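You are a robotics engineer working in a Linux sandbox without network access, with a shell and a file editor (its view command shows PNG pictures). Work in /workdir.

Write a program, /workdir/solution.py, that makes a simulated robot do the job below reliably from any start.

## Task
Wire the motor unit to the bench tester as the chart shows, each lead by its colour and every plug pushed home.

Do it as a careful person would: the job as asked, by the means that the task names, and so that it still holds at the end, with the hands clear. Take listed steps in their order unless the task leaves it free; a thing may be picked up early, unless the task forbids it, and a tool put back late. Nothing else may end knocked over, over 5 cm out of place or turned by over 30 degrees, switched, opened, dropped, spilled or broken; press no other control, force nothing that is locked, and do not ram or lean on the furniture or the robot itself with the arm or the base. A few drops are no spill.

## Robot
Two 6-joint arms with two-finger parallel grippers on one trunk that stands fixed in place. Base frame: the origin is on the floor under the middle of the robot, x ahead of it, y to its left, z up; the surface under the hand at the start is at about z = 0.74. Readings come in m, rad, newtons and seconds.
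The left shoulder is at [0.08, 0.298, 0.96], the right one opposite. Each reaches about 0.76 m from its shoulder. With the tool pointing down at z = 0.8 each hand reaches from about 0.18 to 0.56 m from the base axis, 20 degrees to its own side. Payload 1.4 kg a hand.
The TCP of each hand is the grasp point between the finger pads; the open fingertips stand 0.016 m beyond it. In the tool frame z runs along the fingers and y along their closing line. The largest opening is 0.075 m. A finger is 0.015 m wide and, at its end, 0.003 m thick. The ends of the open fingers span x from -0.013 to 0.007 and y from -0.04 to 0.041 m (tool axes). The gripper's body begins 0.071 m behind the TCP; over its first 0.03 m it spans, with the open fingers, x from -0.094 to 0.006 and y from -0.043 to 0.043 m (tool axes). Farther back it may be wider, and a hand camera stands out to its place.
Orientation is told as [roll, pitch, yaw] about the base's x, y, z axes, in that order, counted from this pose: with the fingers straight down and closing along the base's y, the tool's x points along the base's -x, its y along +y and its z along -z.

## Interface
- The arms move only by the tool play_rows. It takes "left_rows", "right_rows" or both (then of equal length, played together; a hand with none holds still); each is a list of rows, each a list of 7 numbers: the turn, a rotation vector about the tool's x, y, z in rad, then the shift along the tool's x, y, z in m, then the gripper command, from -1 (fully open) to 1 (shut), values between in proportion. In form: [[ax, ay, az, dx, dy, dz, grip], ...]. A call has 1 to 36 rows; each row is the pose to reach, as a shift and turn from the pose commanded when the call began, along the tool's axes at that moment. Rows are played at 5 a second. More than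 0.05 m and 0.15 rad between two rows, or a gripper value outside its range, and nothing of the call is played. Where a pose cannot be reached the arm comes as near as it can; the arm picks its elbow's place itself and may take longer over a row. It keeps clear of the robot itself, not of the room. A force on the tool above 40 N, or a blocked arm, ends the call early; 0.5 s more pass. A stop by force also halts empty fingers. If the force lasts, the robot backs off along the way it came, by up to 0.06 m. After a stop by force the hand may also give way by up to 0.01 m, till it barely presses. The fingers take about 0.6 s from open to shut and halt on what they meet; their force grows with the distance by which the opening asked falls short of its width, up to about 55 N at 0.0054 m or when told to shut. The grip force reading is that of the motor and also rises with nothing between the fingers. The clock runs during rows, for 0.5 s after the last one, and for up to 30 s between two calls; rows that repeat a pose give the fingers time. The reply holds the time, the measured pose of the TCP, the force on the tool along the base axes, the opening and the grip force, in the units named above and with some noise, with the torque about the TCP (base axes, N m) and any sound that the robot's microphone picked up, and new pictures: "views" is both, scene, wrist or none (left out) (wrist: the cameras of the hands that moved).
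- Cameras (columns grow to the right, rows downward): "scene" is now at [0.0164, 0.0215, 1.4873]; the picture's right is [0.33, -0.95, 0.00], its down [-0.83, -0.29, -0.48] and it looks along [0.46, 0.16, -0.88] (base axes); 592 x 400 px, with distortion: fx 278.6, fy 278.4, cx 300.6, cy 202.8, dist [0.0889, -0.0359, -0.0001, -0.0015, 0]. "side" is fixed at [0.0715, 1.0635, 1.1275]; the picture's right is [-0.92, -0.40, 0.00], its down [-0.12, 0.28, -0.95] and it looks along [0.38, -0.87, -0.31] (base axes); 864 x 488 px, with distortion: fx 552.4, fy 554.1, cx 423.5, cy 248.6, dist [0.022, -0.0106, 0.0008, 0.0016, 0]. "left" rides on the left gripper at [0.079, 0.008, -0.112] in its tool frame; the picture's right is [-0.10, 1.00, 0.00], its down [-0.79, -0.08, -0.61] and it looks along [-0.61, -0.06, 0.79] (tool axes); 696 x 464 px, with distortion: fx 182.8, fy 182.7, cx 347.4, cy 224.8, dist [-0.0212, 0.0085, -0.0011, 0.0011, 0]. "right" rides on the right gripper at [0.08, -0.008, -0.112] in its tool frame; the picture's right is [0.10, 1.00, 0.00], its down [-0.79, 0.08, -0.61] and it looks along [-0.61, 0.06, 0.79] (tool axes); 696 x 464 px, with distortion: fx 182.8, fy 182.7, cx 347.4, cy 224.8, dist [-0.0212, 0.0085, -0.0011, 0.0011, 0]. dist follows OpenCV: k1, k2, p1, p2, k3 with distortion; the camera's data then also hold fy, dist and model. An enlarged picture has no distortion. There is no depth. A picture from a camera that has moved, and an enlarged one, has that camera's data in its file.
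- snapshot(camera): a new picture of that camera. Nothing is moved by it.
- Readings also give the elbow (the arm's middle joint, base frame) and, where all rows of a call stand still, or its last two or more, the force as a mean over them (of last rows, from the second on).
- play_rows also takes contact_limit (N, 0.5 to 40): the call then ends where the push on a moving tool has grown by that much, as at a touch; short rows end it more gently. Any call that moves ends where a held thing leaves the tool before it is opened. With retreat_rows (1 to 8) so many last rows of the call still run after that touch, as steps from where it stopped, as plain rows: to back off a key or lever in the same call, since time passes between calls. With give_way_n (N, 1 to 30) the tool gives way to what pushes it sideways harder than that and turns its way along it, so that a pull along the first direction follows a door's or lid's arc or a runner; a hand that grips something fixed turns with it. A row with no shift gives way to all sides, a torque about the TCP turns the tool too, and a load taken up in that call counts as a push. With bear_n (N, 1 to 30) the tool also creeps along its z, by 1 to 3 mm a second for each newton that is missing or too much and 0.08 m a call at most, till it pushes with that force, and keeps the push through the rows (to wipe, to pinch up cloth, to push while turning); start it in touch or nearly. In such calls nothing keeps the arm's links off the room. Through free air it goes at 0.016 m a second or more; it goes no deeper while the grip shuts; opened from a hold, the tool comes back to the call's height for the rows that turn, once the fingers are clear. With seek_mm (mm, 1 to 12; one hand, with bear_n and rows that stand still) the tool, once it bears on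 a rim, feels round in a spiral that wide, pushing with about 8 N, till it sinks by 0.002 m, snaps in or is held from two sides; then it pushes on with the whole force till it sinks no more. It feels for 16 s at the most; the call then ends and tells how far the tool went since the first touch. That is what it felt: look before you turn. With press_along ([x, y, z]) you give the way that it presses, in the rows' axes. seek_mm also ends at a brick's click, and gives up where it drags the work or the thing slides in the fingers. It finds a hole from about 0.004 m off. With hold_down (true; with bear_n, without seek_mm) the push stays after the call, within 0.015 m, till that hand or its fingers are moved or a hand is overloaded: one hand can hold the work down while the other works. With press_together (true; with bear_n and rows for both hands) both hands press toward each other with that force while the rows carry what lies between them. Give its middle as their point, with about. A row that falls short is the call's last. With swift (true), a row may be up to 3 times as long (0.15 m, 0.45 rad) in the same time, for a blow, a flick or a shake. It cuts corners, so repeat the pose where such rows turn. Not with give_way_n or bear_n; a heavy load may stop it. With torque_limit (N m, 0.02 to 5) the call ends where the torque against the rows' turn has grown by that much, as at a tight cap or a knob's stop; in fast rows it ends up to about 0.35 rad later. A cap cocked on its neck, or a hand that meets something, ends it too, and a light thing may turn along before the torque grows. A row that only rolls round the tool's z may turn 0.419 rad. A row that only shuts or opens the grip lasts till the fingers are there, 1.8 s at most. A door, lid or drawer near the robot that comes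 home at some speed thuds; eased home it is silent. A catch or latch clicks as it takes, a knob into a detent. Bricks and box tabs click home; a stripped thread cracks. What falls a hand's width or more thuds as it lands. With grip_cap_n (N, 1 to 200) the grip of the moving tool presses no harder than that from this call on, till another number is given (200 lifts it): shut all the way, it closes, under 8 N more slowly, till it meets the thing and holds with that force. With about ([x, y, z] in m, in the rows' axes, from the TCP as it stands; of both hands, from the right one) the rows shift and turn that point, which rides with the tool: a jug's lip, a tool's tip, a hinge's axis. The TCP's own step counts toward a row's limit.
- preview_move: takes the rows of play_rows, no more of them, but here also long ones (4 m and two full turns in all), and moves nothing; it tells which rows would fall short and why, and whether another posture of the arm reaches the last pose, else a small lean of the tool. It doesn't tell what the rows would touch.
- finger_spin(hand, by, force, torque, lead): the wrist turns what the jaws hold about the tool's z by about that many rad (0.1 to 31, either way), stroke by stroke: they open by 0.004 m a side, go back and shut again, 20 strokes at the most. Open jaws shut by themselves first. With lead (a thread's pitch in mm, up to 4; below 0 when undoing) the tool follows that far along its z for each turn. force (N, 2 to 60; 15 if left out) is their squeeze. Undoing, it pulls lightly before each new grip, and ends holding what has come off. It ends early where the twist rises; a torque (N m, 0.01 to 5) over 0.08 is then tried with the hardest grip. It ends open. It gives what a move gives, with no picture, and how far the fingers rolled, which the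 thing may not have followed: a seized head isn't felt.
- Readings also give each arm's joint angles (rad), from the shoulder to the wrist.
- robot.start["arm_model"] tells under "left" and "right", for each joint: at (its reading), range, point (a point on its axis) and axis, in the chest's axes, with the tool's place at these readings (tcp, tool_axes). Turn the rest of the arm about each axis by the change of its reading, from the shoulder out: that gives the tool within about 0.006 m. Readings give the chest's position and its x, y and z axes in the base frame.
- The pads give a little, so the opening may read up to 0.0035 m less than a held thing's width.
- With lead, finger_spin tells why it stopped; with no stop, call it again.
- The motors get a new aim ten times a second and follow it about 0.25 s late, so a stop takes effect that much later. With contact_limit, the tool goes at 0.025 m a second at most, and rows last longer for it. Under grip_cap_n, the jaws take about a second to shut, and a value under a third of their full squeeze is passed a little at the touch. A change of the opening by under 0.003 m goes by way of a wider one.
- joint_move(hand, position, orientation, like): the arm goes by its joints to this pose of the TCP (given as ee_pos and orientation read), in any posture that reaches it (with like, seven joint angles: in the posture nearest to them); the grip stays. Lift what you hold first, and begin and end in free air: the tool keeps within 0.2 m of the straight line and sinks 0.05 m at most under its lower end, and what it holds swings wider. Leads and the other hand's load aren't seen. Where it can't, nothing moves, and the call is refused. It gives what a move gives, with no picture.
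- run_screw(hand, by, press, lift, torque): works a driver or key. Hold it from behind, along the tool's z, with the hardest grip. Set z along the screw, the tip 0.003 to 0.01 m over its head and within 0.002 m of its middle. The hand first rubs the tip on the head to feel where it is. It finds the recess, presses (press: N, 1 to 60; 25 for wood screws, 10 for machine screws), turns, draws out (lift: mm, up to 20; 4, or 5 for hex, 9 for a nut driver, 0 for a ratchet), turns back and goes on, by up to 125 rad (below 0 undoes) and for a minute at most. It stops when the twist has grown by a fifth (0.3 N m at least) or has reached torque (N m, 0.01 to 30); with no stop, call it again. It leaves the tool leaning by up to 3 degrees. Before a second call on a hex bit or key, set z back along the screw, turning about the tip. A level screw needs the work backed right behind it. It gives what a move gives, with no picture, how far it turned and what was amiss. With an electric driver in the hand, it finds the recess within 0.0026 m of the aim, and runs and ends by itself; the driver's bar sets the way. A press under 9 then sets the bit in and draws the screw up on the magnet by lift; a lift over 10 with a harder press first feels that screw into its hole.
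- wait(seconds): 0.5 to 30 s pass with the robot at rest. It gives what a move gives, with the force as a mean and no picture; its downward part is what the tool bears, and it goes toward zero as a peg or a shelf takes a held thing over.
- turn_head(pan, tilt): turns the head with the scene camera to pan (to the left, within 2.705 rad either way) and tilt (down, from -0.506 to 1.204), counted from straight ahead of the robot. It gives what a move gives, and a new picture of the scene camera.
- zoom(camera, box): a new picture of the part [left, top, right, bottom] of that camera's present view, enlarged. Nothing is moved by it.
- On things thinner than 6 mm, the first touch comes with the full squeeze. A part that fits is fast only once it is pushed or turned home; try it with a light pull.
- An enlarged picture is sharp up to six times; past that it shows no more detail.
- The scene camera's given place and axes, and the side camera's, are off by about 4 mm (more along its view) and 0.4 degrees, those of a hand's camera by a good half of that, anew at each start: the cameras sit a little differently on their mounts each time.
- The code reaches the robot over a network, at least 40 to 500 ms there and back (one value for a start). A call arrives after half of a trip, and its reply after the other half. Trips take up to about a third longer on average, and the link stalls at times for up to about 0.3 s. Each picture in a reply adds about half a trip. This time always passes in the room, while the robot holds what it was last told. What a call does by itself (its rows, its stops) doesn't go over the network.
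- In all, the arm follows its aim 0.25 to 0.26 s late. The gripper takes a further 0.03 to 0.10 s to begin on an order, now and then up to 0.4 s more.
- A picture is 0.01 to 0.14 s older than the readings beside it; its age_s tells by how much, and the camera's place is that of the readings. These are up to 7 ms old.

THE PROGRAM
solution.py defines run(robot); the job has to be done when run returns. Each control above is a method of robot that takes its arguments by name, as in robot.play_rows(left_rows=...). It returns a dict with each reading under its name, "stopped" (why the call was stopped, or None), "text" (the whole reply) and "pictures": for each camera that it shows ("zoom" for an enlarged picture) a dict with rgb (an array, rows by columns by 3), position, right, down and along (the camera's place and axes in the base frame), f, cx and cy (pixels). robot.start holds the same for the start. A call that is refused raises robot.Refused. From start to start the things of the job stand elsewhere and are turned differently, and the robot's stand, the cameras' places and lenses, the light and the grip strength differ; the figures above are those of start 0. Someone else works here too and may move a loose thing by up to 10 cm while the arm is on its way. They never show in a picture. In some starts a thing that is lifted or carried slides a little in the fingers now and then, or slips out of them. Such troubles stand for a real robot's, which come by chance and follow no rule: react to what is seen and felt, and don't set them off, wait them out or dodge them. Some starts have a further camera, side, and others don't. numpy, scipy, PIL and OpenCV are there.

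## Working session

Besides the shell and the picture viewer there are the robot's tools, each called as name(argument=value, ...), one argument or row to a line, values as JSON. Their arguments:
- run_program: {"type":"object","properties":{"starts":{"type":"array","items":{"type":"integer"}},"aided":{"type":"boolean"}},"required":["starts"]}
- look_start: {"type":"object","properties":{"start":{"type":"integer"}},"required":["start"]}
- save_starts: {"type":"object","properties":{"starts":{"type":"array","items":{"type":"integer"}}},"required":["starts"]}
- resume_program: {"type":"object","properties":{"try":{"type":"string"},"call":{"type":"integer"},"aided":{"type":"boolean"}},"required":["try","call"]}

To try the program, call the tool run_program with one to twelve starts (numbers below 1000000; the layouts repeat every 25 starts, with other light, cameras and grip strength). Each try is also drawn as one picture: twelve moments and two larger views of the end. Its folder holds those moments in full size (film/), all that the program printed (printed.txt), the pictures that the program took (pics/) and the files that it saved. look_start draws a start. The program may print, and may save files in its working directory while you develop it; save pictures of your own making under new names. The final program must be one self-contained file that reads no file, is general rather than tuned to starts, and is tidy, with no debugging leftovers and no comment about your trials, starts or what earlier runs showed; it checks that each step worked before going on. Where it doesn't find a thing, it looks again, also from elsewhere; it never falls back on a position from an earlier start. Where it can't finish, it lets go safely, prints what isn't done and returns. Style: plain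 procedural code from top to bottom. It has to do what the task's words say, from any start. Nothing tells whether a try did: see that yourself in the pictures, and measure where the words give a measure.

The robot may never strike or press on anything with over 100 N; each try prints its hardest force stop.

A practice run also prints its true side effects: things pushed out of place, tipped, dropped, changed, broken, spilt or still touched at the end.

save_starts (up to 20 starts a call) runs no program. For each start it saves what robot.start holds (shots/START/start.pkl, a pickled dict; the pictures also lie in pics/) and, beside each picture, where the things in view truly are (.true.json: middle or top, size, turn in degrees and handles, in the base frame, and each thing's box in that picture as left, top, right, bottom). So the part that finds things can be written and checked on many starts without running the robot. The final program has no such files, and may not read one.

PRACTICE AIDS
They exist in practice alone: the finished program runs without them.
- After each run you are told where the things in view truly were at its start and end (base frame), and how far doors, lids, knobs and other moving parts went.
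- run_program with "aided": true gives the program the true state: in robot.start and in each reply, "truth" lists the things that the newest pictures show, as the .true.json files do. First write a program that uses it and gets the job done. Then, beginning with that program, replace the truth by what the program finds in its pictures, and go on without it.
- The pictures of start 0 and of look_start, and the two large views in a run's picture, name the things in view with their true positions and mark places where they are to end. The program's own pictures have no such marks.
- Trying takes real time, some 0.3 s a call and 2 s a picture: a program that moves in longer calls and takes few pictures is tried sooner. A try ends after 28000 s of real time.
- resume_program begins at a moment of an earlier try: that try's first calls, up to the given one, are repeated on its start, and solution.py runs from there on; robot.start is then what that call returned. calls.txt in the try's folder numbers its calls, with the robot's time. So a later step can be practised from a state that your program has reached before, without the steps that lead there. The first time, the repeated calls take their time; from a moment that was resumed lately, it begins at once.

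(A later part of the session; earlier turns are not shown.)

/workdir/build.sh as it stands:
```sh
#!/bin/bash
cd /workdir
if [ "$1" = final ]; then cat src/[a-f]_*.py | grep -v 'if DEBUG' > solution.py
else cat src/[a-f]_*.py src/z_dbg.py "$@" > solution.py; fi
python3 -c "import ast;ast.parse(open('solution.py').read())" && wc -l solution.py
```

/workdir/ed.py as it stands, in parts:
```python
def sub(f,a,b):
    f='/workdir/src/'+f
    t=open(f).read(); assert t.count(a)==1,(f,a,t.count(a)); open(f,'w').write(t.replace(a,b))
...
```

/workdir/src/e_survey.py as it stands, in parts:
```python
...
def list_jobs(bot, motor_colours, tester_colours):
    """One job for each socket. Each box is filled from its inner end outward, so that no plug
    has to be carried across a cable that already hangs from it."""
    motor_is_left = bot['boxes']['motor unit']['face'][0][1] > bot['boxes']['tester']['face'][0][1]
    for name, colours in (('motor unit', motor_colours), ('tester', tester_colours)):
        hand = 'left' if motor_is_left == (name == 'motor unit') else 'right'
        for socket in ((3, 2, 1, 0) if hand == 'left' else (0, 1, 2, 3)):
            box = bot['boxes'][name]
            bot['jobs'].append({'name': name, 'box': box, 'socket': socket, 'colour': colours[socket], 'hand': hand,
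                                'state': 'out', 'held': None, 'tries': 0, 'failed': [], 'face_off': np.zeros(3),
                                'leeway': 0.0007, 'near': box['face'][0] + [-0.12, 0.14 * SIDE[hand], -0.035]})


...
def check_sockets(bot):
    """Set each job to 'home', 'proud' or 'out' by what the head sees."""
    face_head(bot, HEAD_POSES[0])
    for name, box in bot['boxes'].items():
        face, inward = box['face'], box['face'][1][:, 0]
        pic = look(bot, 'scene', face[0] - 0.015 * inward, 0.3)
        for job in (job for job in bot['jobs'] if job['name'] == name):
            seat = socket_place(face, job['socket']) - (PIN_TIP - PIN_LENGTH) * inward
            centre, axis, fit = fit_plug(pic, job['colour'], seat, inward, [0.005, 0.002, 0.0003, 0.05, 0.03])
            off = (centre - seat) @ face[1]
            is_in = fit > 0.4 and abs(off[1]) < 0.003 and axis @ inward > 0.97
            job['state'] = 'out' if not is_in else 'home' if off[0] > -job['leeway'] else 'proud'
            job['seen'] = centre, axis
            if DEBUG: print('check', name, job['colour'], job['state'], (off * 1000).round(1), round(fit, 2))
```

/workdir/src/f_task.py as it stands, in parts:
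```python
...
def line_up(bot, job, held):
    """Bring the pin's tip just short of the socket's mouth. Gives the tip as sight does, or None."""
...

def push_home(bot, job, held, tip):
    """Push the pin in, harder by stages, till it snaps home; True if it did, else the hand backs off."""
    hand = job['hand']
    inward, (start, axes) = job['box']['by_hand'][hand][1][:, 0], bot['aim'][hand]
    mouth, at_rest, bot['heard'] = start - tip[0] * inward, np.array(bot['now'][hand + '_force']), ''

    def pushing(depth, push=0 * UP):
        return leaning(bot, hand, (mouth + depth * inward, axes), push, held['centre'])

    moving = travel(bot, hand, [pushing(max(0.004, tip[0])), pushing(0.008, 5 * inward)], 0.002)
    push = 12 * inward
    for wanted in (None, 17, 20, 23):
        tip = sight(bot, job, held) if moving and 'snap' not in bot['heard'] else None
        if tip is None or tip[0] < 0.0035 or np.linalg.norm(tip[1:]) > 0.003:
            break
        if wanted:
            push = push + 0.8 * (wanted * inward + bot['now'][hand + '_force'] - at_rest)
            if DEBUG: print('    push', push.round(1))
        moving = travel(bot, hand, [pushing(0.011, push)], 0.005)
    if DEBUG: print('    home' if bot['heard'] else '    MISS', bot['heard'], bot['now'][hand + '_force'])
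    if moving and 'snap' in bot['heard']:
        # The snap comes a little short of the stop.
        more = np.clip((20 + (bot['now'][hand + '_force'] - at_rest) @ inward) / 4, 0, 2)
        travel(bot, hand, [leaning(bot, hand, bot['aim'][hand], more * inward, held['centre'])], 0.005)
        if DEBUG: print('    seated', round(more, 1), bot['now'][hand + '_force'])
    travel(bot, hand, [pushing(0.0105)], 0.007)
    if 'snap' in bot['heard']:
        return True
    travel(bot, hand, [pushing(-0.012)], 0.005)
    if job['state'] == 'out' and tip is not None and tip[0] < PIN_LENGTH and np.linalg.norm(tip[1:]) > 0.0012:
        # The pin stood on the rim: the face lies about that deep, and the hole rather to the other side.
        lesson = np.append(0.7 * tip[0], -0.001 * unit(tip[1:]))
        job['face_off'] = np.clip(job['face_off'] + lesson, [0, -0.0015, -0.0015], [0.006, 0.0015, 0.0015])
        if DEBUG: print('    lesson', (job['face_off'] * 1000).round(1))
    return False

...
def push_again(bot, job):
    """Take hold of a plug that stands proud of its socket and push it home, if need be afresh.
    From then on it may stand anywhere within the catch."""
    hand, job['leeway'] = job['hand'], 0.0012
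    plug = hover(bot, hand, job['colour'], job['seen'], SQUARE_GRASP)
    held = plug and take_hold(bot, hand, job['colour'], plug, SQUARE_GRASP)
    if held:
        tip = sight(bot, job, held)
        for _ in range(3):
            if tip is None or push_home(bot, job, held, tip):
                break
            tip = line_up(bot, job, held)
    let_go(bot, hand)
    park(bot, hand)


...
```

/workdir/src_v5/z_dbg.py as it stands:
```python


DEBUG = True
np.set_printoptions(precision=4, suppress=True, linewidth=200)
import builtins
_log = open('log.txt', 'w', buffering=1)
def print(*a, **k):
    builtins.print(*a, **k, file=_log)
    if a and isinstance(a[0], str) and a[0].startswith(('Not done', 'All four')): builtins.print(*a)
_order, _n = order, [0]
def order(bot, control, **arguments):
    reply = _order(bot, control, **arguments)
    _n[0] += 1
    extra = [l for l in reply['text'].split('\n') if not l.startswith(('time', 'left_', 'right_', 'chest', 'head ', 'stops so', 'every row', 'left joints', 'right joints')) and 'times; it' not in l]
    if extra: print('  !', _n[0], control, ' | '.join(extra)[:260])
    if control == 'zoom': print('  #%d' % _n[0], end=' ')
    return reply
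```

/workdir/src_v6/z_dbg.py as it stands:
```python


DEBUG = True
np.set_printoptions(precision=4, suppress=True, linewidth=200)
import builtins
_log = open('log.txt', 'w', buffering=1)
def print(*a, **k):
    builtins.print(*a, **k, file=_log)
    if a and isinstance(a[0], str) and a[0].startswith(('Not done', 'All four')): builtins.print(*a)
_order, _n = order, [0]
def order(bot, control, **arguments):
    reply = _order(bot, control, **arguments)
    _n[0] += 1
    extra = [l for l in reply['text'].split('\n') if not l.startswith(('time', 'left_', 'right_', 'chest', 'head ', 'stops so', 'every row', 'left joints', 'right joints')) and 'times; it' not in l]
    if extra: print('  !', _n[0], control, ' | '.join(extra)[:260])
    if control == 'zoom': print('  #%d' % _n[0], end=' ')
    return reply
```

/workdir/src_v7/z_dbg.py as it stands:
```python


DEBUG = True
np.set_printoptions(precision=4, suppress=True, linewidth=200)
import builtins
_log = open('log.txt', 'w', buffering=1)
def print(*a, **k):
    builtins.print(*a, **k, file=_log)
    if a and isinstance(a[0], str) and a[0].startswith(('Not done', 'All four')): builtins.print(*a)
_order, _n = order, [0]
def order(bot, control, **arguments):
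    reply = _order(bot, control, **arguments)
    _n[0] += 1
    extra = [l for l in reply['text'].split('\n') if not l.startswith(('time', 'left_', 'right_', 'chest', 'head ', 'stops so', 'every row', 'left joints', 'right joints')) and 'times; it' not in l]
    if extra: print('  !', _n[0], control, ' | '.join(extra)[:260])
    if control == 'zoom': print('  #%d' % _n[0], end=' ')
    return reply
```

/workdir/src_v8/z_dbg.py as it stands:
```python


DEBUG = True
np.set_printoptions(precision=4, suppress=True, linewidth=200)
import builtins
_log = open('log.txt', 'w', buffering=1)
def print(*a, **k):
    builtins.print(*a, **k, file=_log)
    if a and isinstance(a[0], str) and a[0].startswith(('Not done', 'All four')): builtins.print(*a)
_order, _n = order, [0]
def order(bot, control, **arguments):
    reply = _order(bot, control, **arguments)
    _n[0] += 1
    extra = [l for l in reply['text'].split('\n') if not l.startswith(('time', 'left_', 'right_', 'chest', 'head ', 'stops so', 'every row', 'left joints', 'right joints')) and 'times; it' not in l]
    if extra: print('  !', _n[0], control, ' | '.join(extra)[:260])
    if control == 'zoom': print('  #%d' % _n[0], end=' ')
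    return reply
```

```bash
cd /workdir; grep 'AGAIN\|MISS\|home h\|pop\|stopped\|room\|===\|thud\|hover \[\]\|width' runs/053_start9002/log.txt | cut -c1-130; grep -o 'check.*' runs/053_start9002/log.txt | tail -n +17 | cut -c7-50 | paste - - - -
```

```text
AGAIN motor unit green
    MISS  [2.7, 2.4, -4.6]
  ! 29 play_rows heard: pop
AGAIN motor unit yellow
    MISS  [-19.7, 0.4, 5.3]
  ! 56 play_rows heard: pop
    home heard: snap [-19.2, -1.9, -0.6]
AGAIN motor unit blue
    MISS  [-22.4, 0.4, -4.5]
  ! 87 play_rows heard: pop
    home heard: snap [-15.1, -3.9, -3.4]
AGAIN motor unit red
    MISS  [-15.6, 5.0, -0.2]
  ! 124 play_rows heard: pop
    home heard: snap [-19.4, -3.4, 1.7]
AGAIN tester blue
    MISS  [-19.1, 7.1, 7.1]
  ! 159 play_rows heard: pop
    home heard: snap [-17.8, -3.9, -0.7]
AGAIN tester green
    MISS  [-18.4, 4.9, 1.5]
  ! 192 play_rows heard: pop
    home heard: snap [-16.2, -3.1, 0.0]
AGAIN tester red
    MISS  [-20.2, 1.1, -0.7]
  ! 229 play_rows heard: pop
    home heard: snap [-22.6, -4.7, 6.6]
AGAIN tester yellow
    MISS  [-25.2, 0.7, 0.2]
  ! 262 play_rows heard: pop
    home heard: snap [-17.8, -2.1, 5.9]
=== 902 s motor unit green try 1  left [0.3313 0.3224 0.7474]
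  width 0.0128 55.9 [1.1, 0.9, 1.3] 
=== 919 s motor unit green try 1 carry
    room 0.0006270116851909472
=== 936 s motor unit green try 2  left [0.3304 0.3181 0.7474]
  width 0.0128 56.0 [0.3, 0.4, 0.7] 
=== 952 s motor unit green try 2 carry
    home heard: snap [-7.0, -1.2, -7.9]
motor unit green out [0. 0. 0.] 0.0	motor unit yellow home [0.4 0.2 0. ] 0.85	motor unit blue home [0.5 0.2 0. ] 0.9	motor unit red home [0.4 0.2 0. ] 0.87
tester blue home [0.6 0.1 0. ] 0.89	tester green home [ 0.5 -0.   0. ] 0.9	tester red home [0.5 0.1 0. ] 0.83	tester yellow home [ 0.6 -0.2  0. ] 0.88
motor unit green home [-0.3  0.2  0. ] 0.9	motor unit yellow home [0.5 0.2 0. ] 0.88	motor unit blue home [0.6 0.1 0. ] 0.89	motor unit red home [0.5 0.2 0. ] 0.88
tester blue home [0.6 0.1 0. ] 0.9	tester green home [0.6 0.  0. ] 0.88	tester red home [0.5 0.1 0. ] 0.81	tester yellow home [ 0.6 -0.2  0. ] 0.86
```

```bash
cd /workdir; awk '/AGAIN motor unit green/,/AGAIN motor unit yellow/' runs/053_start9002/log.txt | cut -c1-150; awk '/=== 902/,0' runs/053_start9002/log.txt | cut -c1-150 | grep -v check | head -60
```

```text
AGAIN motor unit green
  #13   hover [8.2 3.8 9.4] 0.0
  #15   tips [0. 0. 0.] [0. 0. 0.] left

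  grasp [  3.5  -3.1 -24.9] [-0.2  3.4] fit 0.88 F [-1.1, 1.0, 2.7]
  #17   grasp [-2.  -2.  -0.3] [-0.4  3.7] fit 0.62 F [-1.0, 0.1, 2.3]
  #19       face 40 of 44 221
      held [-1.3  0.  14.8] [-47.8  -0.5] fit 0.69 F [-5.0, -0.8, 2.5]
    tip [10.6 -0.1 -0.4] [-0.5  0.7]
  #21       face 40 of 43 221
      held [-1.2 -0.2 14.8] [-47.7  -0.2] fit 0.69 F [-7.6, -1.9, -0.4]
    tip [10.5 -0.1 -0.3] [-0.4  0.7]
  #23       face 39 of 42 221
      held [-1.3 -0.1 14.8] [-47.7  -0.1] fit 0.68 F [-8.0, -0.1, -3.5]
    tip [11.9 -0.  -0.2] [-0.4  0.6]
    push [23.1  0.4 -3.1]
  #25       face 39 of 42 221
      held [-1.2 -0.  14.8] [-47.7   0. ] fit 0.72 F [-17.3, -1.0, -5.6]
    tip [11.8 -0.  -0.2] [-0.2  0.6]
    push [29.3  0.1 -8.6]
  #27       face 39 of 42 221
      held [ 6.2 -0.4 14.6] [-46.2   0.3] fit 0.61 F [-22.6, -2.5, -6.3]
    tip [12.8 -0.  -0.4] [-0.1  0.4]
    push [ 33.6  -1.4 -14.5]
    MISS  [2.7, 2.4, -4.6]
  ! 29 play_rows heard: pop
  #31   #32       face 17 of 18 221
      held [-3.8 -0.4 21.9] [-40.    1.5] fit 0.43 F [3.4, -0.9, 0.6]
  ! 35 play_rows left hand out of reach, approached as far as the arm can: row 13 (row 13: joint 4 at its end (1 is at the shoulder); short by 0.033 m
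AGAIN motor unit yellow
=== 902 s motor unit green try 1  left [0.3313 0.3224 0.7474]
  ! 279 preview_move left hand would fall short: row 1, 2, 3, 4, 5, 6, 7, 9, 10, 11, 12, 13 (row 1: the arm would meet the robot's body; short by 0.06
  ! 280 preview_move left hand would fall short: row 1, 2, 3, 4, 5, 6, 7, 8, 9, 10, 11, 12, 13 (row 1: the arm would meet the robot's body; short by 0
  ! 281 preview_move left hand would fall short: row 2, 3, 4, 5, 6, 7, 8, 9, 10, 11, 12, 13 (row 2: the arm would meet the robot's body; short by 0.00
  ! 282 preview_move left hand would fall short: row 1, 2, 3, 4, 5, 6, 7, 8, 9, 10, 11, 12, 13 (row 1: the arm would meet the robot's body; short by 0
  ! 283 preview_move left hand would fall short: row 3, 4, 5, 6, 7, 11, 12, 13 (row 3: the arm would meet the robot's body; short by 0.077 m and 0.0 r
  ! 284 preview_move left hand would fall short: row 1, 2, 3, 4, 5, 6, 7, 8, 9, 10, 11, 12, 13 (row 1: the arm would meet the robot's body; short by 0
  ! 285 preview_move left hand would fall short: row 5, 6, 7 (row 5: the arm would meet the robot's body; short by 0.003 m and 0.0 rad; another postur
  ! 286 preview_move left hand would fall short: row 6, 7, 9, 10, 11, 12, 13 (row 6: the arm would meet the robot's body; short by 0.074 m and 0.0 rad
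  grasp is left [-0.559  0.75   0.     0.001 -0.008]
  #290   hover [ 9.4 -0.2  3.5] 0.0
  #293   tips [ 1.6 -1.2  0.1] [-1.7 -0.1  1.1] left
aside
  grasp [ -0.   -4.3 -19.4] [ 0.1 -7.1] fit 0.47 F [-0.4, 1.1, 2.0]
  #295   grasp [-0.3 -0.2  0.1] [ 0.1 -7.1] fit 0.25 F [-1.1, 1.4, 1.5]
  width 0.0128 55.9 [1.1, 0.9, 1.3] 
=== 919 s motor unit green try 1 carry
  #298       face 50 of 58 221
      held [1.  0.5 9.2] [-50.5   1.2] fit 0.42 F [-2.6, 1.2, 1.9]
    tip [-24.3   3.9 -10. ] [-0.3  3.7]
    room 0.0006270116851909472
  #305 found motor unit green [0.3304 0.3181 0.7474] -14.0 clutter 0.085
=== 936 s motor unit green try 2  left [0.3304 0.3181 0.7474]
  ! 306 preview_move left hand would fall short: row 2, 3, 4, 5, 6, 7, 8, 9, 10, 11, 12, 13 (row 2: the arm would meet the robot's body; short by 0.00
  ! 307 preview_move left hand would fall short: row 2, 3, 4, 5, 6, 7, 8, 9, 10, 11, 12, 13 (row 2: the arm would meet the robot's body; short by 0.01
  ! 308 preview_move left hand would fall short: row 2, 3, 4, 5, 6, 7, 11, 12, 13 (row 2: the arm would meet the robot's body; short by 0.005 m and 0.
  ! 309 preview_move left hand would fall short: row 1, 2, 3, 4, 5, 6, 7, 8, 9, 10, 11, 12, 13 (row 1: the arm would meet the robot's body; short by 0
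  ! 310 preview_move left hand would fall short: row 5, 7 (row 5: the arm would meet the robot's body; short by 0.005 m and 0.0 rad; another posture o
  ! 311 preview_move left hand would fall short: row 1, 2, 3, 4, 5, 6, 7, 8, 9, 10, 11, 12, 13 (row 1: the arm would meet the robot's body; short by 0
  grasp is left [-0.419  0.75   0.     0.001  0.   ]
  #315   hover [6.9 0.8 2.1] 0.0
  #318   tips [ 1.  -0.7 -0.7] [-2.3 -0.2  2.5] left

  grasp [  1.7  -4.4 -21. ] [-10.4  -7.1] fit 0.62 F [-2.7, -0.8, 2.4]
  #320   grasp [-0.4 -1.4 -0.2] [-10.4  -7.1] fit 0.26 F [-0.6, 1.3, 2.7]
  width 0.0128 56.0 [0.3, 0.4, 0.7] 
=== 952 s motor unit green try 2 carry
  #323       face 56 of 62 221
      held [-3.4  0.2 12.5] [-46.1   1.2] fit 0.73 F [-3.4, 0.8, 2.4]
    tip [-22.7  -0.5  -0.9] [0.  0.3]
  #325       face 53 of 58 221
      held [-3.6  0.3 12.8] [-46.2   0.7] fit 0.8 F [-3.2, -0.6, 1.7]
    tip [-9.2 -0.2  2.3] [-0.2  1.1]
  #327       face 51 of 56 221
      held [-2.9  0.3 12.3] [-46.2   0.6] fit 0.8 F [-3.1, 0.0, 2.0]
    tip [-3.6  0.3  2. ] [ 0.3 -0.2]
  #329       face 51 of 56 221
      held [-3.4  0.3 12.5] [-46.2   0.6] fit 0.84 F [-2.3, -0.2, 1.7]
    tip [-3.4  0.1 -0.3] [ 0.2 -0.3]
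  #331       face 46 of 51 221
      held [-2.2  0.  10.9] [-46.2   0.5] fit 0.8 F [-5.5, -1.0, -0.7]
    tip [ 5.8 -0.1 -0.4] [ 0.1 -0.7]
  #333       face 42 of 46 221
      held [-2.   0.1 10.7] [-46.2   0.6] fit 0.72 F [-11.6, 0.9, -4.6]
    tip [10.4 -0.  -0.2] [ 0.1 -0.5]
    push [18.1  0.7 -3.4]
  ! 334 play_rows heard: snap
    home heard: snap [-7.0, -1.2, -7.9]
    seated 2.0 [-25.7, -1.7, 5.5]
All four leads are wired as the chart shows.
```

```bash
cd /workdir; cat > tmp/e.py <<'E'
exec(open('ed.py').read())
sub('e_survey.py',"""            job['state'] = 'out' if not is_in else 'home' if off[0] > -job['leeway'] else 'proud'""","""            is_home = off[0] > (-0.0012 if job['pressed'] else -0.0005)
            job['state'] = 'out' if not is_in else 'home' if is_home else 'proud'""")
sub('e_survey.py',"'leeway': 0.0007, 'near'","'pressed': False, 'near'")
sub('f_task.py','''def push_home(bot, job, held, tip):
    """Push the pin in, harder by stages, till it snaps home; True if it did, else the hand backs off."""
''','''def push_home(bot, job, held, tip, caught=False):
    """Push the pin in, harder by stages, till it snaps home; True if it did, else the hand backs off.
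    A pin that may have caught already won't snap again, so that one is only pressed gently."""
''')
sub('f_task.py',"for wanted in (None, 17, 20, 23):","for wanted in (None, 17) if caught else (None, 17, 20, 23):")
sub('f_task.py',"""    if 'snap' in bot['heard']:
        return True""","""    if caught or 'snap' in bot['heard']:
        return True""")
sub('f_task.py','''    """Take hold of a plug that stands proud of its socket and push it home, if need be afresh.
    From then on it may stand anywhere within the catch."""
    hand, job['leeway'] = job['hand'], 0.0012
''','''    """Take hold of a plug that stands proud of its socket and press it, or the next time plug it in afresh."""
    hand = job['hand']
''')
sub('f_task.py',"""            if tip is None or push_home(bot, job, held, tip):
                break
            tip = line_up(bot, job, held)
""","""            if tip is None or push_home(bot, job, held, tip, caught=not job['pressed']):
                break
            tip = line_up(bot, job, held)
    job['pressed'] = True
""")
E
python3 tmp/e.py; diff -r src src_v8; ./build.sh resume_run.py; cat src/[a-f]_*.py | grep -v 'if DEBUG' | awk 'length>120'
```

```text
diff -r src/a_head.py src_v8/a_head.py
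71c71
< SQUARE_GRASP = (0.0, TILT, 0.0, -0.001, 0.0)
---
> SQUARE_GRASP = (0.0, TILT, 0.0, 0.001, 0.0)
diff -r src/e_survey.py src_v8/e_survey.py
56c56
<                                 'pressed': False, 'near': box['face'][0] + [-0.12, 0.14 * SIDE[hand], -0.035]})
---
>                                 'near': box['face'][0] + [-0.12, 0.14 * SIDE[hand], -0.035]})
115,116c115
<             is_home = off[0] > (-0.0012 if job['pressed'] else -0.0005)
<             job['state'] = 'out' if not is_in else 'home' if is_home else 'proud'
---
>             job['state'] = 'out' if not is_in else 'home' if off[0] > -0.0012 else 'proud'
diff -r src/f_task.py src_v8/f_task.py
334,336c334,335
< def push_home(bot, job, held, tip, caught=False):
<     """Push the pin in, harder by stages, till it snaps home; True if it did, else the hand backs off.
<     A pin that may have caught already won't snap again, so that one is only pressed gently."""
---
> def push_home(bot, job, held, tip):
>     """Push the pin in, harder by stages, till it snaps home; True if it did, else the hand backs off."""
346c345
<     for wanted in (None, 17) if caught else (None, 17, 20, 23):
---
>     for wanted in (None, 17, 20, 23):
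361c360
<     if caught or 'snap' in bot['heard']:
---
>     if 'snap' in bot['heard']:
364c363
<     if job['state'] == 'out' and tip is not None and tip[0] < PIN_LENGTH and np.linalg.norm(tip[1:]) > 0.0012:
---
>     if tip is not None and tip[0] < PIN_LENGTH and np.linalg.norm(tip[1:]) > 0.0012:
412c411
<     """Take hold of a plug that stands proud of its socket and press it, or the next time plug it in afresh."""
---
>     """Take hold of a plug that stands proud of its socket and push it home."""
419c418
<             if tip is None or push_home(bot, job, held, tip, caught=not job['pressed']):
---
>             if tip is None or push_home(bot, job, held, tip):
422d420
<     job['pressed'] = True
1333 solution.py
```

resume_program(
  try="051_start9002",
  call=274,
)

```text
start 9002: the program ran to its end; ended at 472 s after 34 calls; force stops 0; side effects: none; picture: runs/054_start9002/film.png
truly, at the start (base frame, m): red lead middle [0.354, 0.17, 0.743]; red plug middle [0.383, 0.543, 0.747], turned -28.0 degrees; red plug middle [0.383, -0.203, 0.747], turned -152.0 degrees; blue lead middle [0.219, 0.189, 0.743]; blue plug middle [0.25, 0.562, 0.747], turned -28.0 degrees; blue plug middle [0.245, -0.184, 0.747], turned -152.0 degrees; yellow lead middle [0.4, 0.17, 0.743]; yellow plug middle [0.429, 0.543, 0.747], turned -28.0 degrees; yellow plug middle [0.429, -0.203, 0.747], turned -152.0 degrees; green lead middle [0.277, 0.155, 0.743]; green plug middle [0.306, 0.529, 0.747], turned -28.0 degrees; green plug middle [0.308, -0.218, 0.747], turned -152.0 degrees
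truly, at the end (base frame, m): red lead middle [0.337, 0.187, 0.754]; red plug middle [0.452, 0.482, 0.782], turned -90.0 degrees; red plug middle [0.452, -0.094, 0.782], turned -90.0 degrees; blue lead middle [0.295, 0.185, 0.754]; blue plug middle [0.452, 0.434, 0.782], turned -90.0 degrees; blue plug middle [0.452, 0.002, 0.782], turned -90.0 degrees; yellow lead middle [0.326, 0.118, 0.753]; yellow plug middle [0.452, 0.386, 0.782], turned -90.0 degrees; yellow plug middle [0.452, -0.142, 0.782], turned -90.0 degrees; green lead middle [0.275, 0.139, 0.753]; green plug middle [0.452, 0.338, 0.782], turned -91.0 degrees; green plug middle [0.452, -0.046, 0.782], turned -90.0 degrees; outlet guard middle [0.305, 0.77, 0.77], turned -90.0 degrees; new impeller middle [0.43, 0.74, 0.752], turned -80.0 degrees
All four leads are wired as the chart shows.
```

```bash
cd /workdir; grep -o 'check motor unit green.*\|    tip.*\|push \[.*\|MISS.*' runs/054_start9002/log.txt; cp -r src src_v9; cat > tmp/allproud.py <<'E'

_check_sockets = check_sockets
def check_sockets(bot):
    _check_sockets(bot)
    for job in bot['jobs']:
        if job['state'] == 'home' and not job['pressed']: job['state'] = 'proud'
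_push_again = push_again
def push_again(bot, job):
    print('AGAIN', job['name'], job['colour'])
    _push_again(bot, job)
E
./build.sh tmp/allproud.py; grep -c 'AGAIN\|BLOB' solution.py
```

```text
check motor unit green proud [-1.1  0.2  0. ] 0.9
check motor unit green proud [-1.1  0.2  0. ] 0.91
    tip [10.  -0.1 -0.3] [-0.8  0.7]
    tip [10.6 -0.  -0.3] [-0.5  1.4]
    tip [11.8 -0.1 -0.2] [-0.5  1. ]
push [17.8 -1.  -3. ]
MISS  [-19.8, -1.0, 3.3]
check motor unit green home [0.3 0.2 0. ] 0.89
1321 solution.py
1
```

run_program(
  starts=[9002,5021,9017,9020,9005,9016],
)

```text
start 9002: the program ran to its end; ended at 694 s after 428 calls; force stops 0; side effects: none; picture: runs/055_start9002/film.png
truly, at the start (base frame, m): red lead middle [0.354, 0.17, 0.743]; red plug middle [0.383, 0.543, 0.747], turned -28.0 degrees; red plug middle [0.383, -0.203, 0.747], turned -152.0 degrees; blue lead middle [0.219, 0.189, 0.743]; blue plug middle [0.25, 0.562, 0.747], turned -28.0 degrees; blue plug middle [0.245, -0.184, 0.747], turned -152.0 degrees; yellow lead middle [0.4, 0.17, 0.743]; yellow plug middle [0.429, 0.543, 0.747], turned -28.0 degrees; yellow plug middle [0.429, -0.203, 0.747], turned -152.0 degrees; green lead middle [0.277, 0.155, 0.743]; green plug middle [0.306, 0.529, 0.747], turned -28.0 degrees; green plug middle [0.308, -0.218, 0.747], turned -152.0 degrees
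truly, at the end (base frame, m): red lead middle [0.337, 0.187, 0.754]; red plug middle [0.452, 0.482, 0.782], turned -89.0 degrees; red plug middle [0.452, -0.094, 0.782], turned -90.0 degrees; blue lead middle [0.296, 0.182, 0.755]; blue plug middle [0.452, 0.434, 0.782], turned -90.0 degrees; blue plug middle [0.452, 0.002, 0.782], turned -90.0 degrees; yellow lead middle [0.333, 0.114, 0.754]; yellow plug middle [0.452, 0.386, 0.782], turned -90.0 degrees; yellow plug middle [0.452, -0.142, 0.782], turned -90.0 degrees; green lead middle [0.274, 0.141, 0.752]; green plug middle [0.451, 0.338, 0.781], turned -91.0 degrees; green plug middle [0.452, -0.046, 0.782], turned -90.0 degrees; outlet guard middle [0.305, 0.77, 0.77], turned -90.0 degrees; new impeller middle [0.43, 0.74, 0.752], turned -80.0 degrees
All four leads are wired as the chart shows.

start 5021: the program ran to its end; ended at 671 s after 416 calls; force stops 0; side effects: none; picture: runs/055_start5021/film.png
truly, at the start (base frame, m): red lead middle [0.391, 0.287, 0.743]; red plug middle [0.479, 0.648, 0.747], turned -36.0 degrees; red plug middle [0.353, -0.081, 0.747], turned -161.0 degrees; blue lead middle [0.246, 0.169, 0.743]; blue plug middle [0.273, 0.543, 0.747], turned -28.0 degrees; blue plug middle [0.277, -0.204, 0.747], turned -152.0 degrees; yellow lead middle [0.402, 0.152, 0.743]; yellow plug middle [0.397, 0.525, 0.747], turned -23.0 degrees; yellow plug middle [0.457, -0.216, 0.747], turned -147.0 degrees; green lead middle [0.317, 0.205, 0.743]; green plug middle [0.33, 0.579, 0.747], turned -26.0 degrees; green plug middle [0.363, -0.166, 0.747], turned -150.0 degrees
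truly, at the end (base frame, m): red lead middle [0.34, 0.257, 0.753]; red plug middle [0.452, 0.532, 0.782], turned -90.0 degrees; red plug middle [0.452, -0.044, 0.782], turned -90.0 degrees; blue lead middle [0.293, 0.24, 0.754]; blue plug middle [0.452, 0.484, 0.781], turned -91.0 degrees; blue plug middle [0.452, 0.052, 0.782], turned -89.0 degrees; yellow lead middle [0.334, 0.16, 0.754]; yellow plug middle [0.452, 0.436, 0.782], turned -89.0 degrees; yellow plug middle [0.452, -0.092, 0.782], turned -91.0 degrees; green lead middle [0.275, 0.199, 0.754]; green plug middle [0.452, 0.388, 0.782], turned -89.0 degrees; green plug middle [0.452, 0.004, 0.782], turned -89.0 degrees; outlet guard middle [0.305, 0.82, 0.77], turned -90.0 degrees
All four leads are wired as the chart shows.

start 9017: the program ran to its end; ended at 742 s after 387 calls; force stops 0; side effects: none; picture: runs/055_start9017/film.png
truly, at the start (base frame, m): red lead middle [0.465, 0.018, 0.743]; red plug middle [0.543, 0.351, 0.748], turned -68.0 degrees; red plug middle [0.48, -0.359, 0.747], turned -166.0 degrees; blue lead middle [0.346, 0.009, 0.743]; blue plug middle [0.365, 0.383, 0.747], turned -26.0 degrees; blue plug middle [0.386, -0.364, 0.747], turned -150.0 degrees; yellow lead middle [0.506, 0.002, 0.743]; yellow plug middle [0.53, 0.376, 0.747], turned -27.0 degrees; yellow plug middle [0.54, -0.371, 0.747], turned -151.0 degrees; green lead middle [0.43, 0.1, 0.743]; green plug middle [0.524, 0.461, 0.747], turned -25.0 degrees; green plug middle [0.415, -0.271, 0.747], turned -164.0 degrees; outlet guard middle [0.405, 0.62, 0.77], turned -90.0 degrees; new impeller middle [0.53, 0.59, 0.752], turned -80.0 degrees
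truly, at the end (base frame, m): red lead middle [0.426, 0.036, 0.754]; red plug middle [0.552, 0.332, 0.782], turned -90.0 degrees; red plug middle [0.552, -0.244, 0.782], turned -90.0 degrees; blue lead middle [0.39, 0.039, 0.755]; blue plug middle [0.552, 0.284, 0.782], turned -90.0 degrees; blue plug middle [0.552, -0.148, 0.782], turned -90.0 degrees; yellow lead middle [0.437, -0.032, 0.752]; yellow plug middle [0.552, 0.236, 0.782], turned -91.0 degrees; yellow plug middle [0.552, -0.292, 0.782], turned -90.0 degrees; green lead middle [0.397, 0.013, 0.754]; green plug middle [0.552, 0.188, 0.782], turned -91.0 degrees; green plug middle [0.552, -0.196, 0.782], turned -90.0 degrees; outlet guard middle [0.405, 0.62, 0.77], turned -90.0 degrees
All four leads are wired as the chart shows.

start 9020: the program ran to its end; ended at 665 s after 418 calls; force stops 0; side effects: none; picture: runs/055_start9020/film.png
truly, at the start (base frame, m): red lead middle [0.354, 0.22, 0.743]; red plug middle [0.383, 0.593, 0.747], turned -28.0 degrees; red plug middle [0.383, -0.153, 0.747], turned -152.0 degrees; blue lead middle [0.248, 0.223, 0.743]; blue plug middle [0.268, 0.597, 0.747], turned -27.0 degrees; blue plug middle [0.287, -0.15, 0.747], turned -151.0 degrees; yellow lead middle [0.4, 0.22, 0.743]; yellow plug middle [0.429, 0.593, 0.747], turned -28.0 degrees; yellow plug middle [0.429, -0.153, 0.747], turned -152.0 degrees; green lead middle [0.308, 0.22, 0.743]; green plug middle [0.337, 0.593, 0.747], turned -28.0 degrees; green plug middle [0.337, -0.153, 0.747], turned -152.0 degrees
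truly, at the end (base frame, m): red lead middle [0.338, 0.238, 0.754]; red plug middle [0.452, 0.532, 0.782], turned -90.0 degrees; red plug middle [0.452, -0.044, 0.782], turned -89.0 degrees; blue lead middle [0.292, 0.239, 0.754]; blue plug middle [0.452, 0.484, 0.782], turned -90.0 degrees; blue plug middle [0.452, 0.052, 0.782], turned -89.0 degrees; yellow lead middle [0.326, 0.169, 0.753]; yellow plug middle [0.452, 0.436, 0.782], turned -90.0 degrees; yellow plug middle [0.452, -0.092, 0.782], turned -89.0 degrees; green lead middle [0.28, 0.223, 0.753]; green plug middle [0.452, 0.388, 0.782], turned -90.0 degrees; green plug middle [0.452, 0.004, 0.782], turned -90.0 degrees; outlet guard middle [0.305, 0.82, 0.77], turned -90.0 degrees
All four leads are wired as the chart shows.

start 9005: the program ran to its end; ended at 714 s after 405 calls; force stops 0; side effects: none; picture: runs/055_start9005/film.png
truly, at the start (base frame, m): red lead middle [0.454, 0.02, 0.743]; red plug middle [0.483, 0.393, 0.747], turned -28.0 degrees; red plug middle [0.483, -0.353, 0.747], turned -152.0 degrees; blue lead middle [0.352, -0.04, 0.743]; blue plug middle [0.36, 0.334, 0.747], turned -25.0 degrees; blue plug middle [0.401, -0.411, 0.747], turned -149.0 degrees; yellow lead middle [0.5, 0.02, 0.743]; yellow plug middle [0.529, 0.393, 0.747], turned -28.0 degrees; yellow plug middle [0.529, -0.354, 0.747], turned -152.0 degrees; green lead middle [0.394, 0.044, 0.743]; green plug middle [0.422, 0.417, 0.747], turned -28.0 degrees; green plug middle [0.424, -0.329, 0.747], turned -152.0 degrees
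truly, at the end (base frame, m): red lead middle [0.441, 0.039, 0.753]; red plug middle [0.552, 0.332, 0.782], turned -90.0 degrees; red plug middle [0.552, -0.244, 0.782], turned -90.0 degrees; blue lead middle [0.39, 0.042, 0.755]; blue plug middle [0.552, 0.284, 0.782], turned -90.0 degrees; blue plug middle [0.552, -0.148, 0.782], turned -90.0 degrees; yellow lead middle [0.428, -0.031, 0.753]; yellow plug middle [0.552, 0.236, 0.782], turned -90.0 degrees; yellow plug middle [0.551, -0.292, 0.782], turned -90.0 degrees; green lead middle [0.379, 0.007, 0.753]; green plug middle [0.552, 0.188, 0.782], turned -92.0 degrees; green plug middle [0.552, -0.196, 0.782], turned -90.0 degrees; outlet guard middle [0.405, 0.62, 0.77], turned -90.0 degrees
All four leads are wired as the chart shows.

start 9016: the program ran to its end; ended at 695 s after 386 calls; force stops 0; side effects: none; picture: runs/055_start9016/film.png
truly, at the start (base frame, m): red lead middle [0.354, 0.07, 0.743]; red plug middle [0.383, 0.443, 0.747], turned -28.0 degrees; red plug middle [0.383, -0.303, 0.747], turned -152.0 degrees; blue lead middle [0.221, 0.025, 0.743]; blue plug middle [0.253, 0.398, 0.747], turned -28.0 degrees; blue plug middle [0.248, -0.348, 0.747], turned -152.0 degrees; yellow lead middle [0.415, 0.11, 0.743]; yellow plug middle [0.459, 0.482, 0.747], turned -30.0 degrees; yellow plug middle [0.428, -0.264, 0.747], turned -154.0 degrees; green lead middle [0.308, 0.07, 0.743]; green plug middle [0.337, 0.443, 0.747], turned -28.0 degrees; green plug middle [0.337, -0.303, 0.747], turned -152.0 degrees; wiring chart middle [0.696, -0.044, 0.891], turned -92.0 degrees
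truly, at the end (base frame, m): red lead middle [0.341, 0.088, 0.754]; red plug middle [0.452, 0.382, 0.782], turned -90.0 degrees; red plug middle [0.452, -0.194, 0.782], turned -90.0 degrees; blue lead middle [0.292, 0.09, 0.754]; blue plug middle [0.452, 0.334, 0.782], turned -90.0 degrees; blue plug middle [0.452, -0.098, 0.782], turned -90.0 degrees; yellow lead middle [0.328, 0.015, 0.753]; yellow plug middle [0.452, 0.286, 0.782], turned -90.0 degrees; yellow plug middle [0.452, -0.243, 0.782], turned -89.0 degrees; green lead middle [0.282, 0.075, 0.753]; green plug middle [0.452, 0.238, 0.782], turned -90.0 degrees; green plug middle [0.452, -0.146, 0.782], turned -90.0 degrees; outlet guard middle [0.305, 0.67, 0.77], turned -90.0 degrees; new impeller middle [0.43, 0.64, 0.752], turned -80.0 degrees
All four leads are wired as the chart shows.
```

```bash
cd /workdir; cat build.sh; ./build.sh final; cp solution.py final_v9.py; grep -c DEBUG solution.py; grep -n AGAIN solution.py | head; awk 'length>120' solution.py | head; wc -l solution.py; python3 -c "import ast;ast.parse(open('solution.py').read());print('ok')"; diff final_v8.py final_v9.py
```

```text
#!/bin/bash
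cd /workdir
if [ "$1" = final ]; then cat src/[a-f]_*.py | grep -v 'if DEBUG' > solution.py
else cat src/[a-f]_*.py src/z_dbg.py "$@" > solution.py; fi
python3 -c "import ast;ast.parse(open('solution.py').read())" && wc -l solution.py
1268 solution.py
0
1268 solution.py
ok
71c71
< SQUARE_GRASP = (0.0, TILT, 0.0, 0.001, 0.0)
---
> SQUARE_GRASP = (0.0, TILT, 0.0, -0.001, 0.0)
722c722
<                                 'near': box['face'][0] + [-0.12, 0.14 * SIDE[hand], -0.035]})
---
>                                 'pressed': False, 'near': box['face'][0] + [-0.12, 0.14 * SIDE[hand], -0.035]})
781c781,782
<             job['state'] = 'out' if not is_in else 'home' if off[0] > -0.0012 else 'proud'
---
>             is_home = off[0] > (-0.0012 if job['pressed'] else -0.0005)
>             job['state'] = 'out' if not is_in else 'home' if is_home else 'proud'
1101,1102c1102,1104
< def push_home(bot, job, held, tip):
<     """Push the pin in, harder by stages, till it snaps home; True if it did, else the hand backs off."""
---
> def push_home(bot, job, held, tip, caught=False):
>     """Push the pin in, harder by stages, till it snaps home; True if it did, else the hand backs off.
>     A pin that may have caught already won't snap again, so that one is only pressed gently."""
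1112c1114
<     for wanted in (None, 17, 20, 23):
---
>     for wanted in (None, 17) if caught else (None, 17, 20, 23):
1124c1126
<     if 'snap' in bot['heard']:
---
>     if caught or 'snap' in bot['heard']:
1127c1129
<     if tip is not None and tip[0] < PIN_LENGTH and np.linalg.norm(tip[1:]) > 0.0012:
---
>     if job['state'] == 'out' and tip is not None and tip[0] < PIN_LENGTH and np.linalg.norm(tip[1:]) > 0.0012:
1173c1175
<     """Take hold of a plug that stands proud of its socket and push it home."""
---
>     """Take hold of a plug that stands proud of its socket and press it, or the next time plug it in afresh."""
1180c1182
<             if tip is None or push_home(bot, job, held, tip):
---
>             if tip is None or push_home(bot, job, held, tip, caught=not job['pressed']):
1182a1185
>     job['pressed'] = True
```

```bash
cd /workdir; ls runs | tail -12; grep -c 'AGAIN' runs/055_*/log.txt; grep -h 'pop\|stopped\|thud' runs/055_*/log.txt | head -30
```

```text
051_start9017
051_start9021
051_start9023
052_start9002
053_start9002
054_start9002
055_start5021
055_start9002
055_start9005
055_start9016
055_start9017
055_start9020
runs/055_start5021/log.txt:8
runs/055_start9002/log.txt:8
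runs/055_start9005/log.txt:8
runs/055_start9016/log.txt:8
runs/055_start9017/log.txt:8
runs/055_start9020/log.txt:8
  ! 28 play_rows stopped in row 2 (left hand): the force on the tool changed by as much as was asked; the commanded pose now lies on the row's line, as far along as the tool got
  ! 108 play_rows stopped in row 10 (left hand): the force on the tool changed by as much as was asked; the commanded pose now lies on the row's line, as far along as the tool got
  ! 119 play_rows stopped in row 11 (right hand): the force on the tool changed by as much as was asked; the commanded pose now lies on the row's line, as far along as the tool got
  ! 135 play_rows stopped in row 4 (left hand): the arm was blocked; the commanded pose is now the measured one
  ! 114 play_rows stopped in row 4 (right hand): the arm was blocked; the commanded pose is now the measured one
  ! 197 play_rows stopped in row 3 (right hand): the arm was blocked; the commanded pose is now the measured one
  ! 253 play_rows heard: snap | stopped in row 3 (right hand): the arm was blocked; the commanded pose is now the measured one
  ! 205 play_rows stopped in row 11 (right hand): the force on the tool changed by as much as was asked; the commanded pose now lies on the row's line, as far along as the tool got
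  ! 23 play_rows stopped in row 11 (left hand): the force on the tool changed by as much as was asked; the commanded pose now lies on the row's line, as far along as the tool got
```

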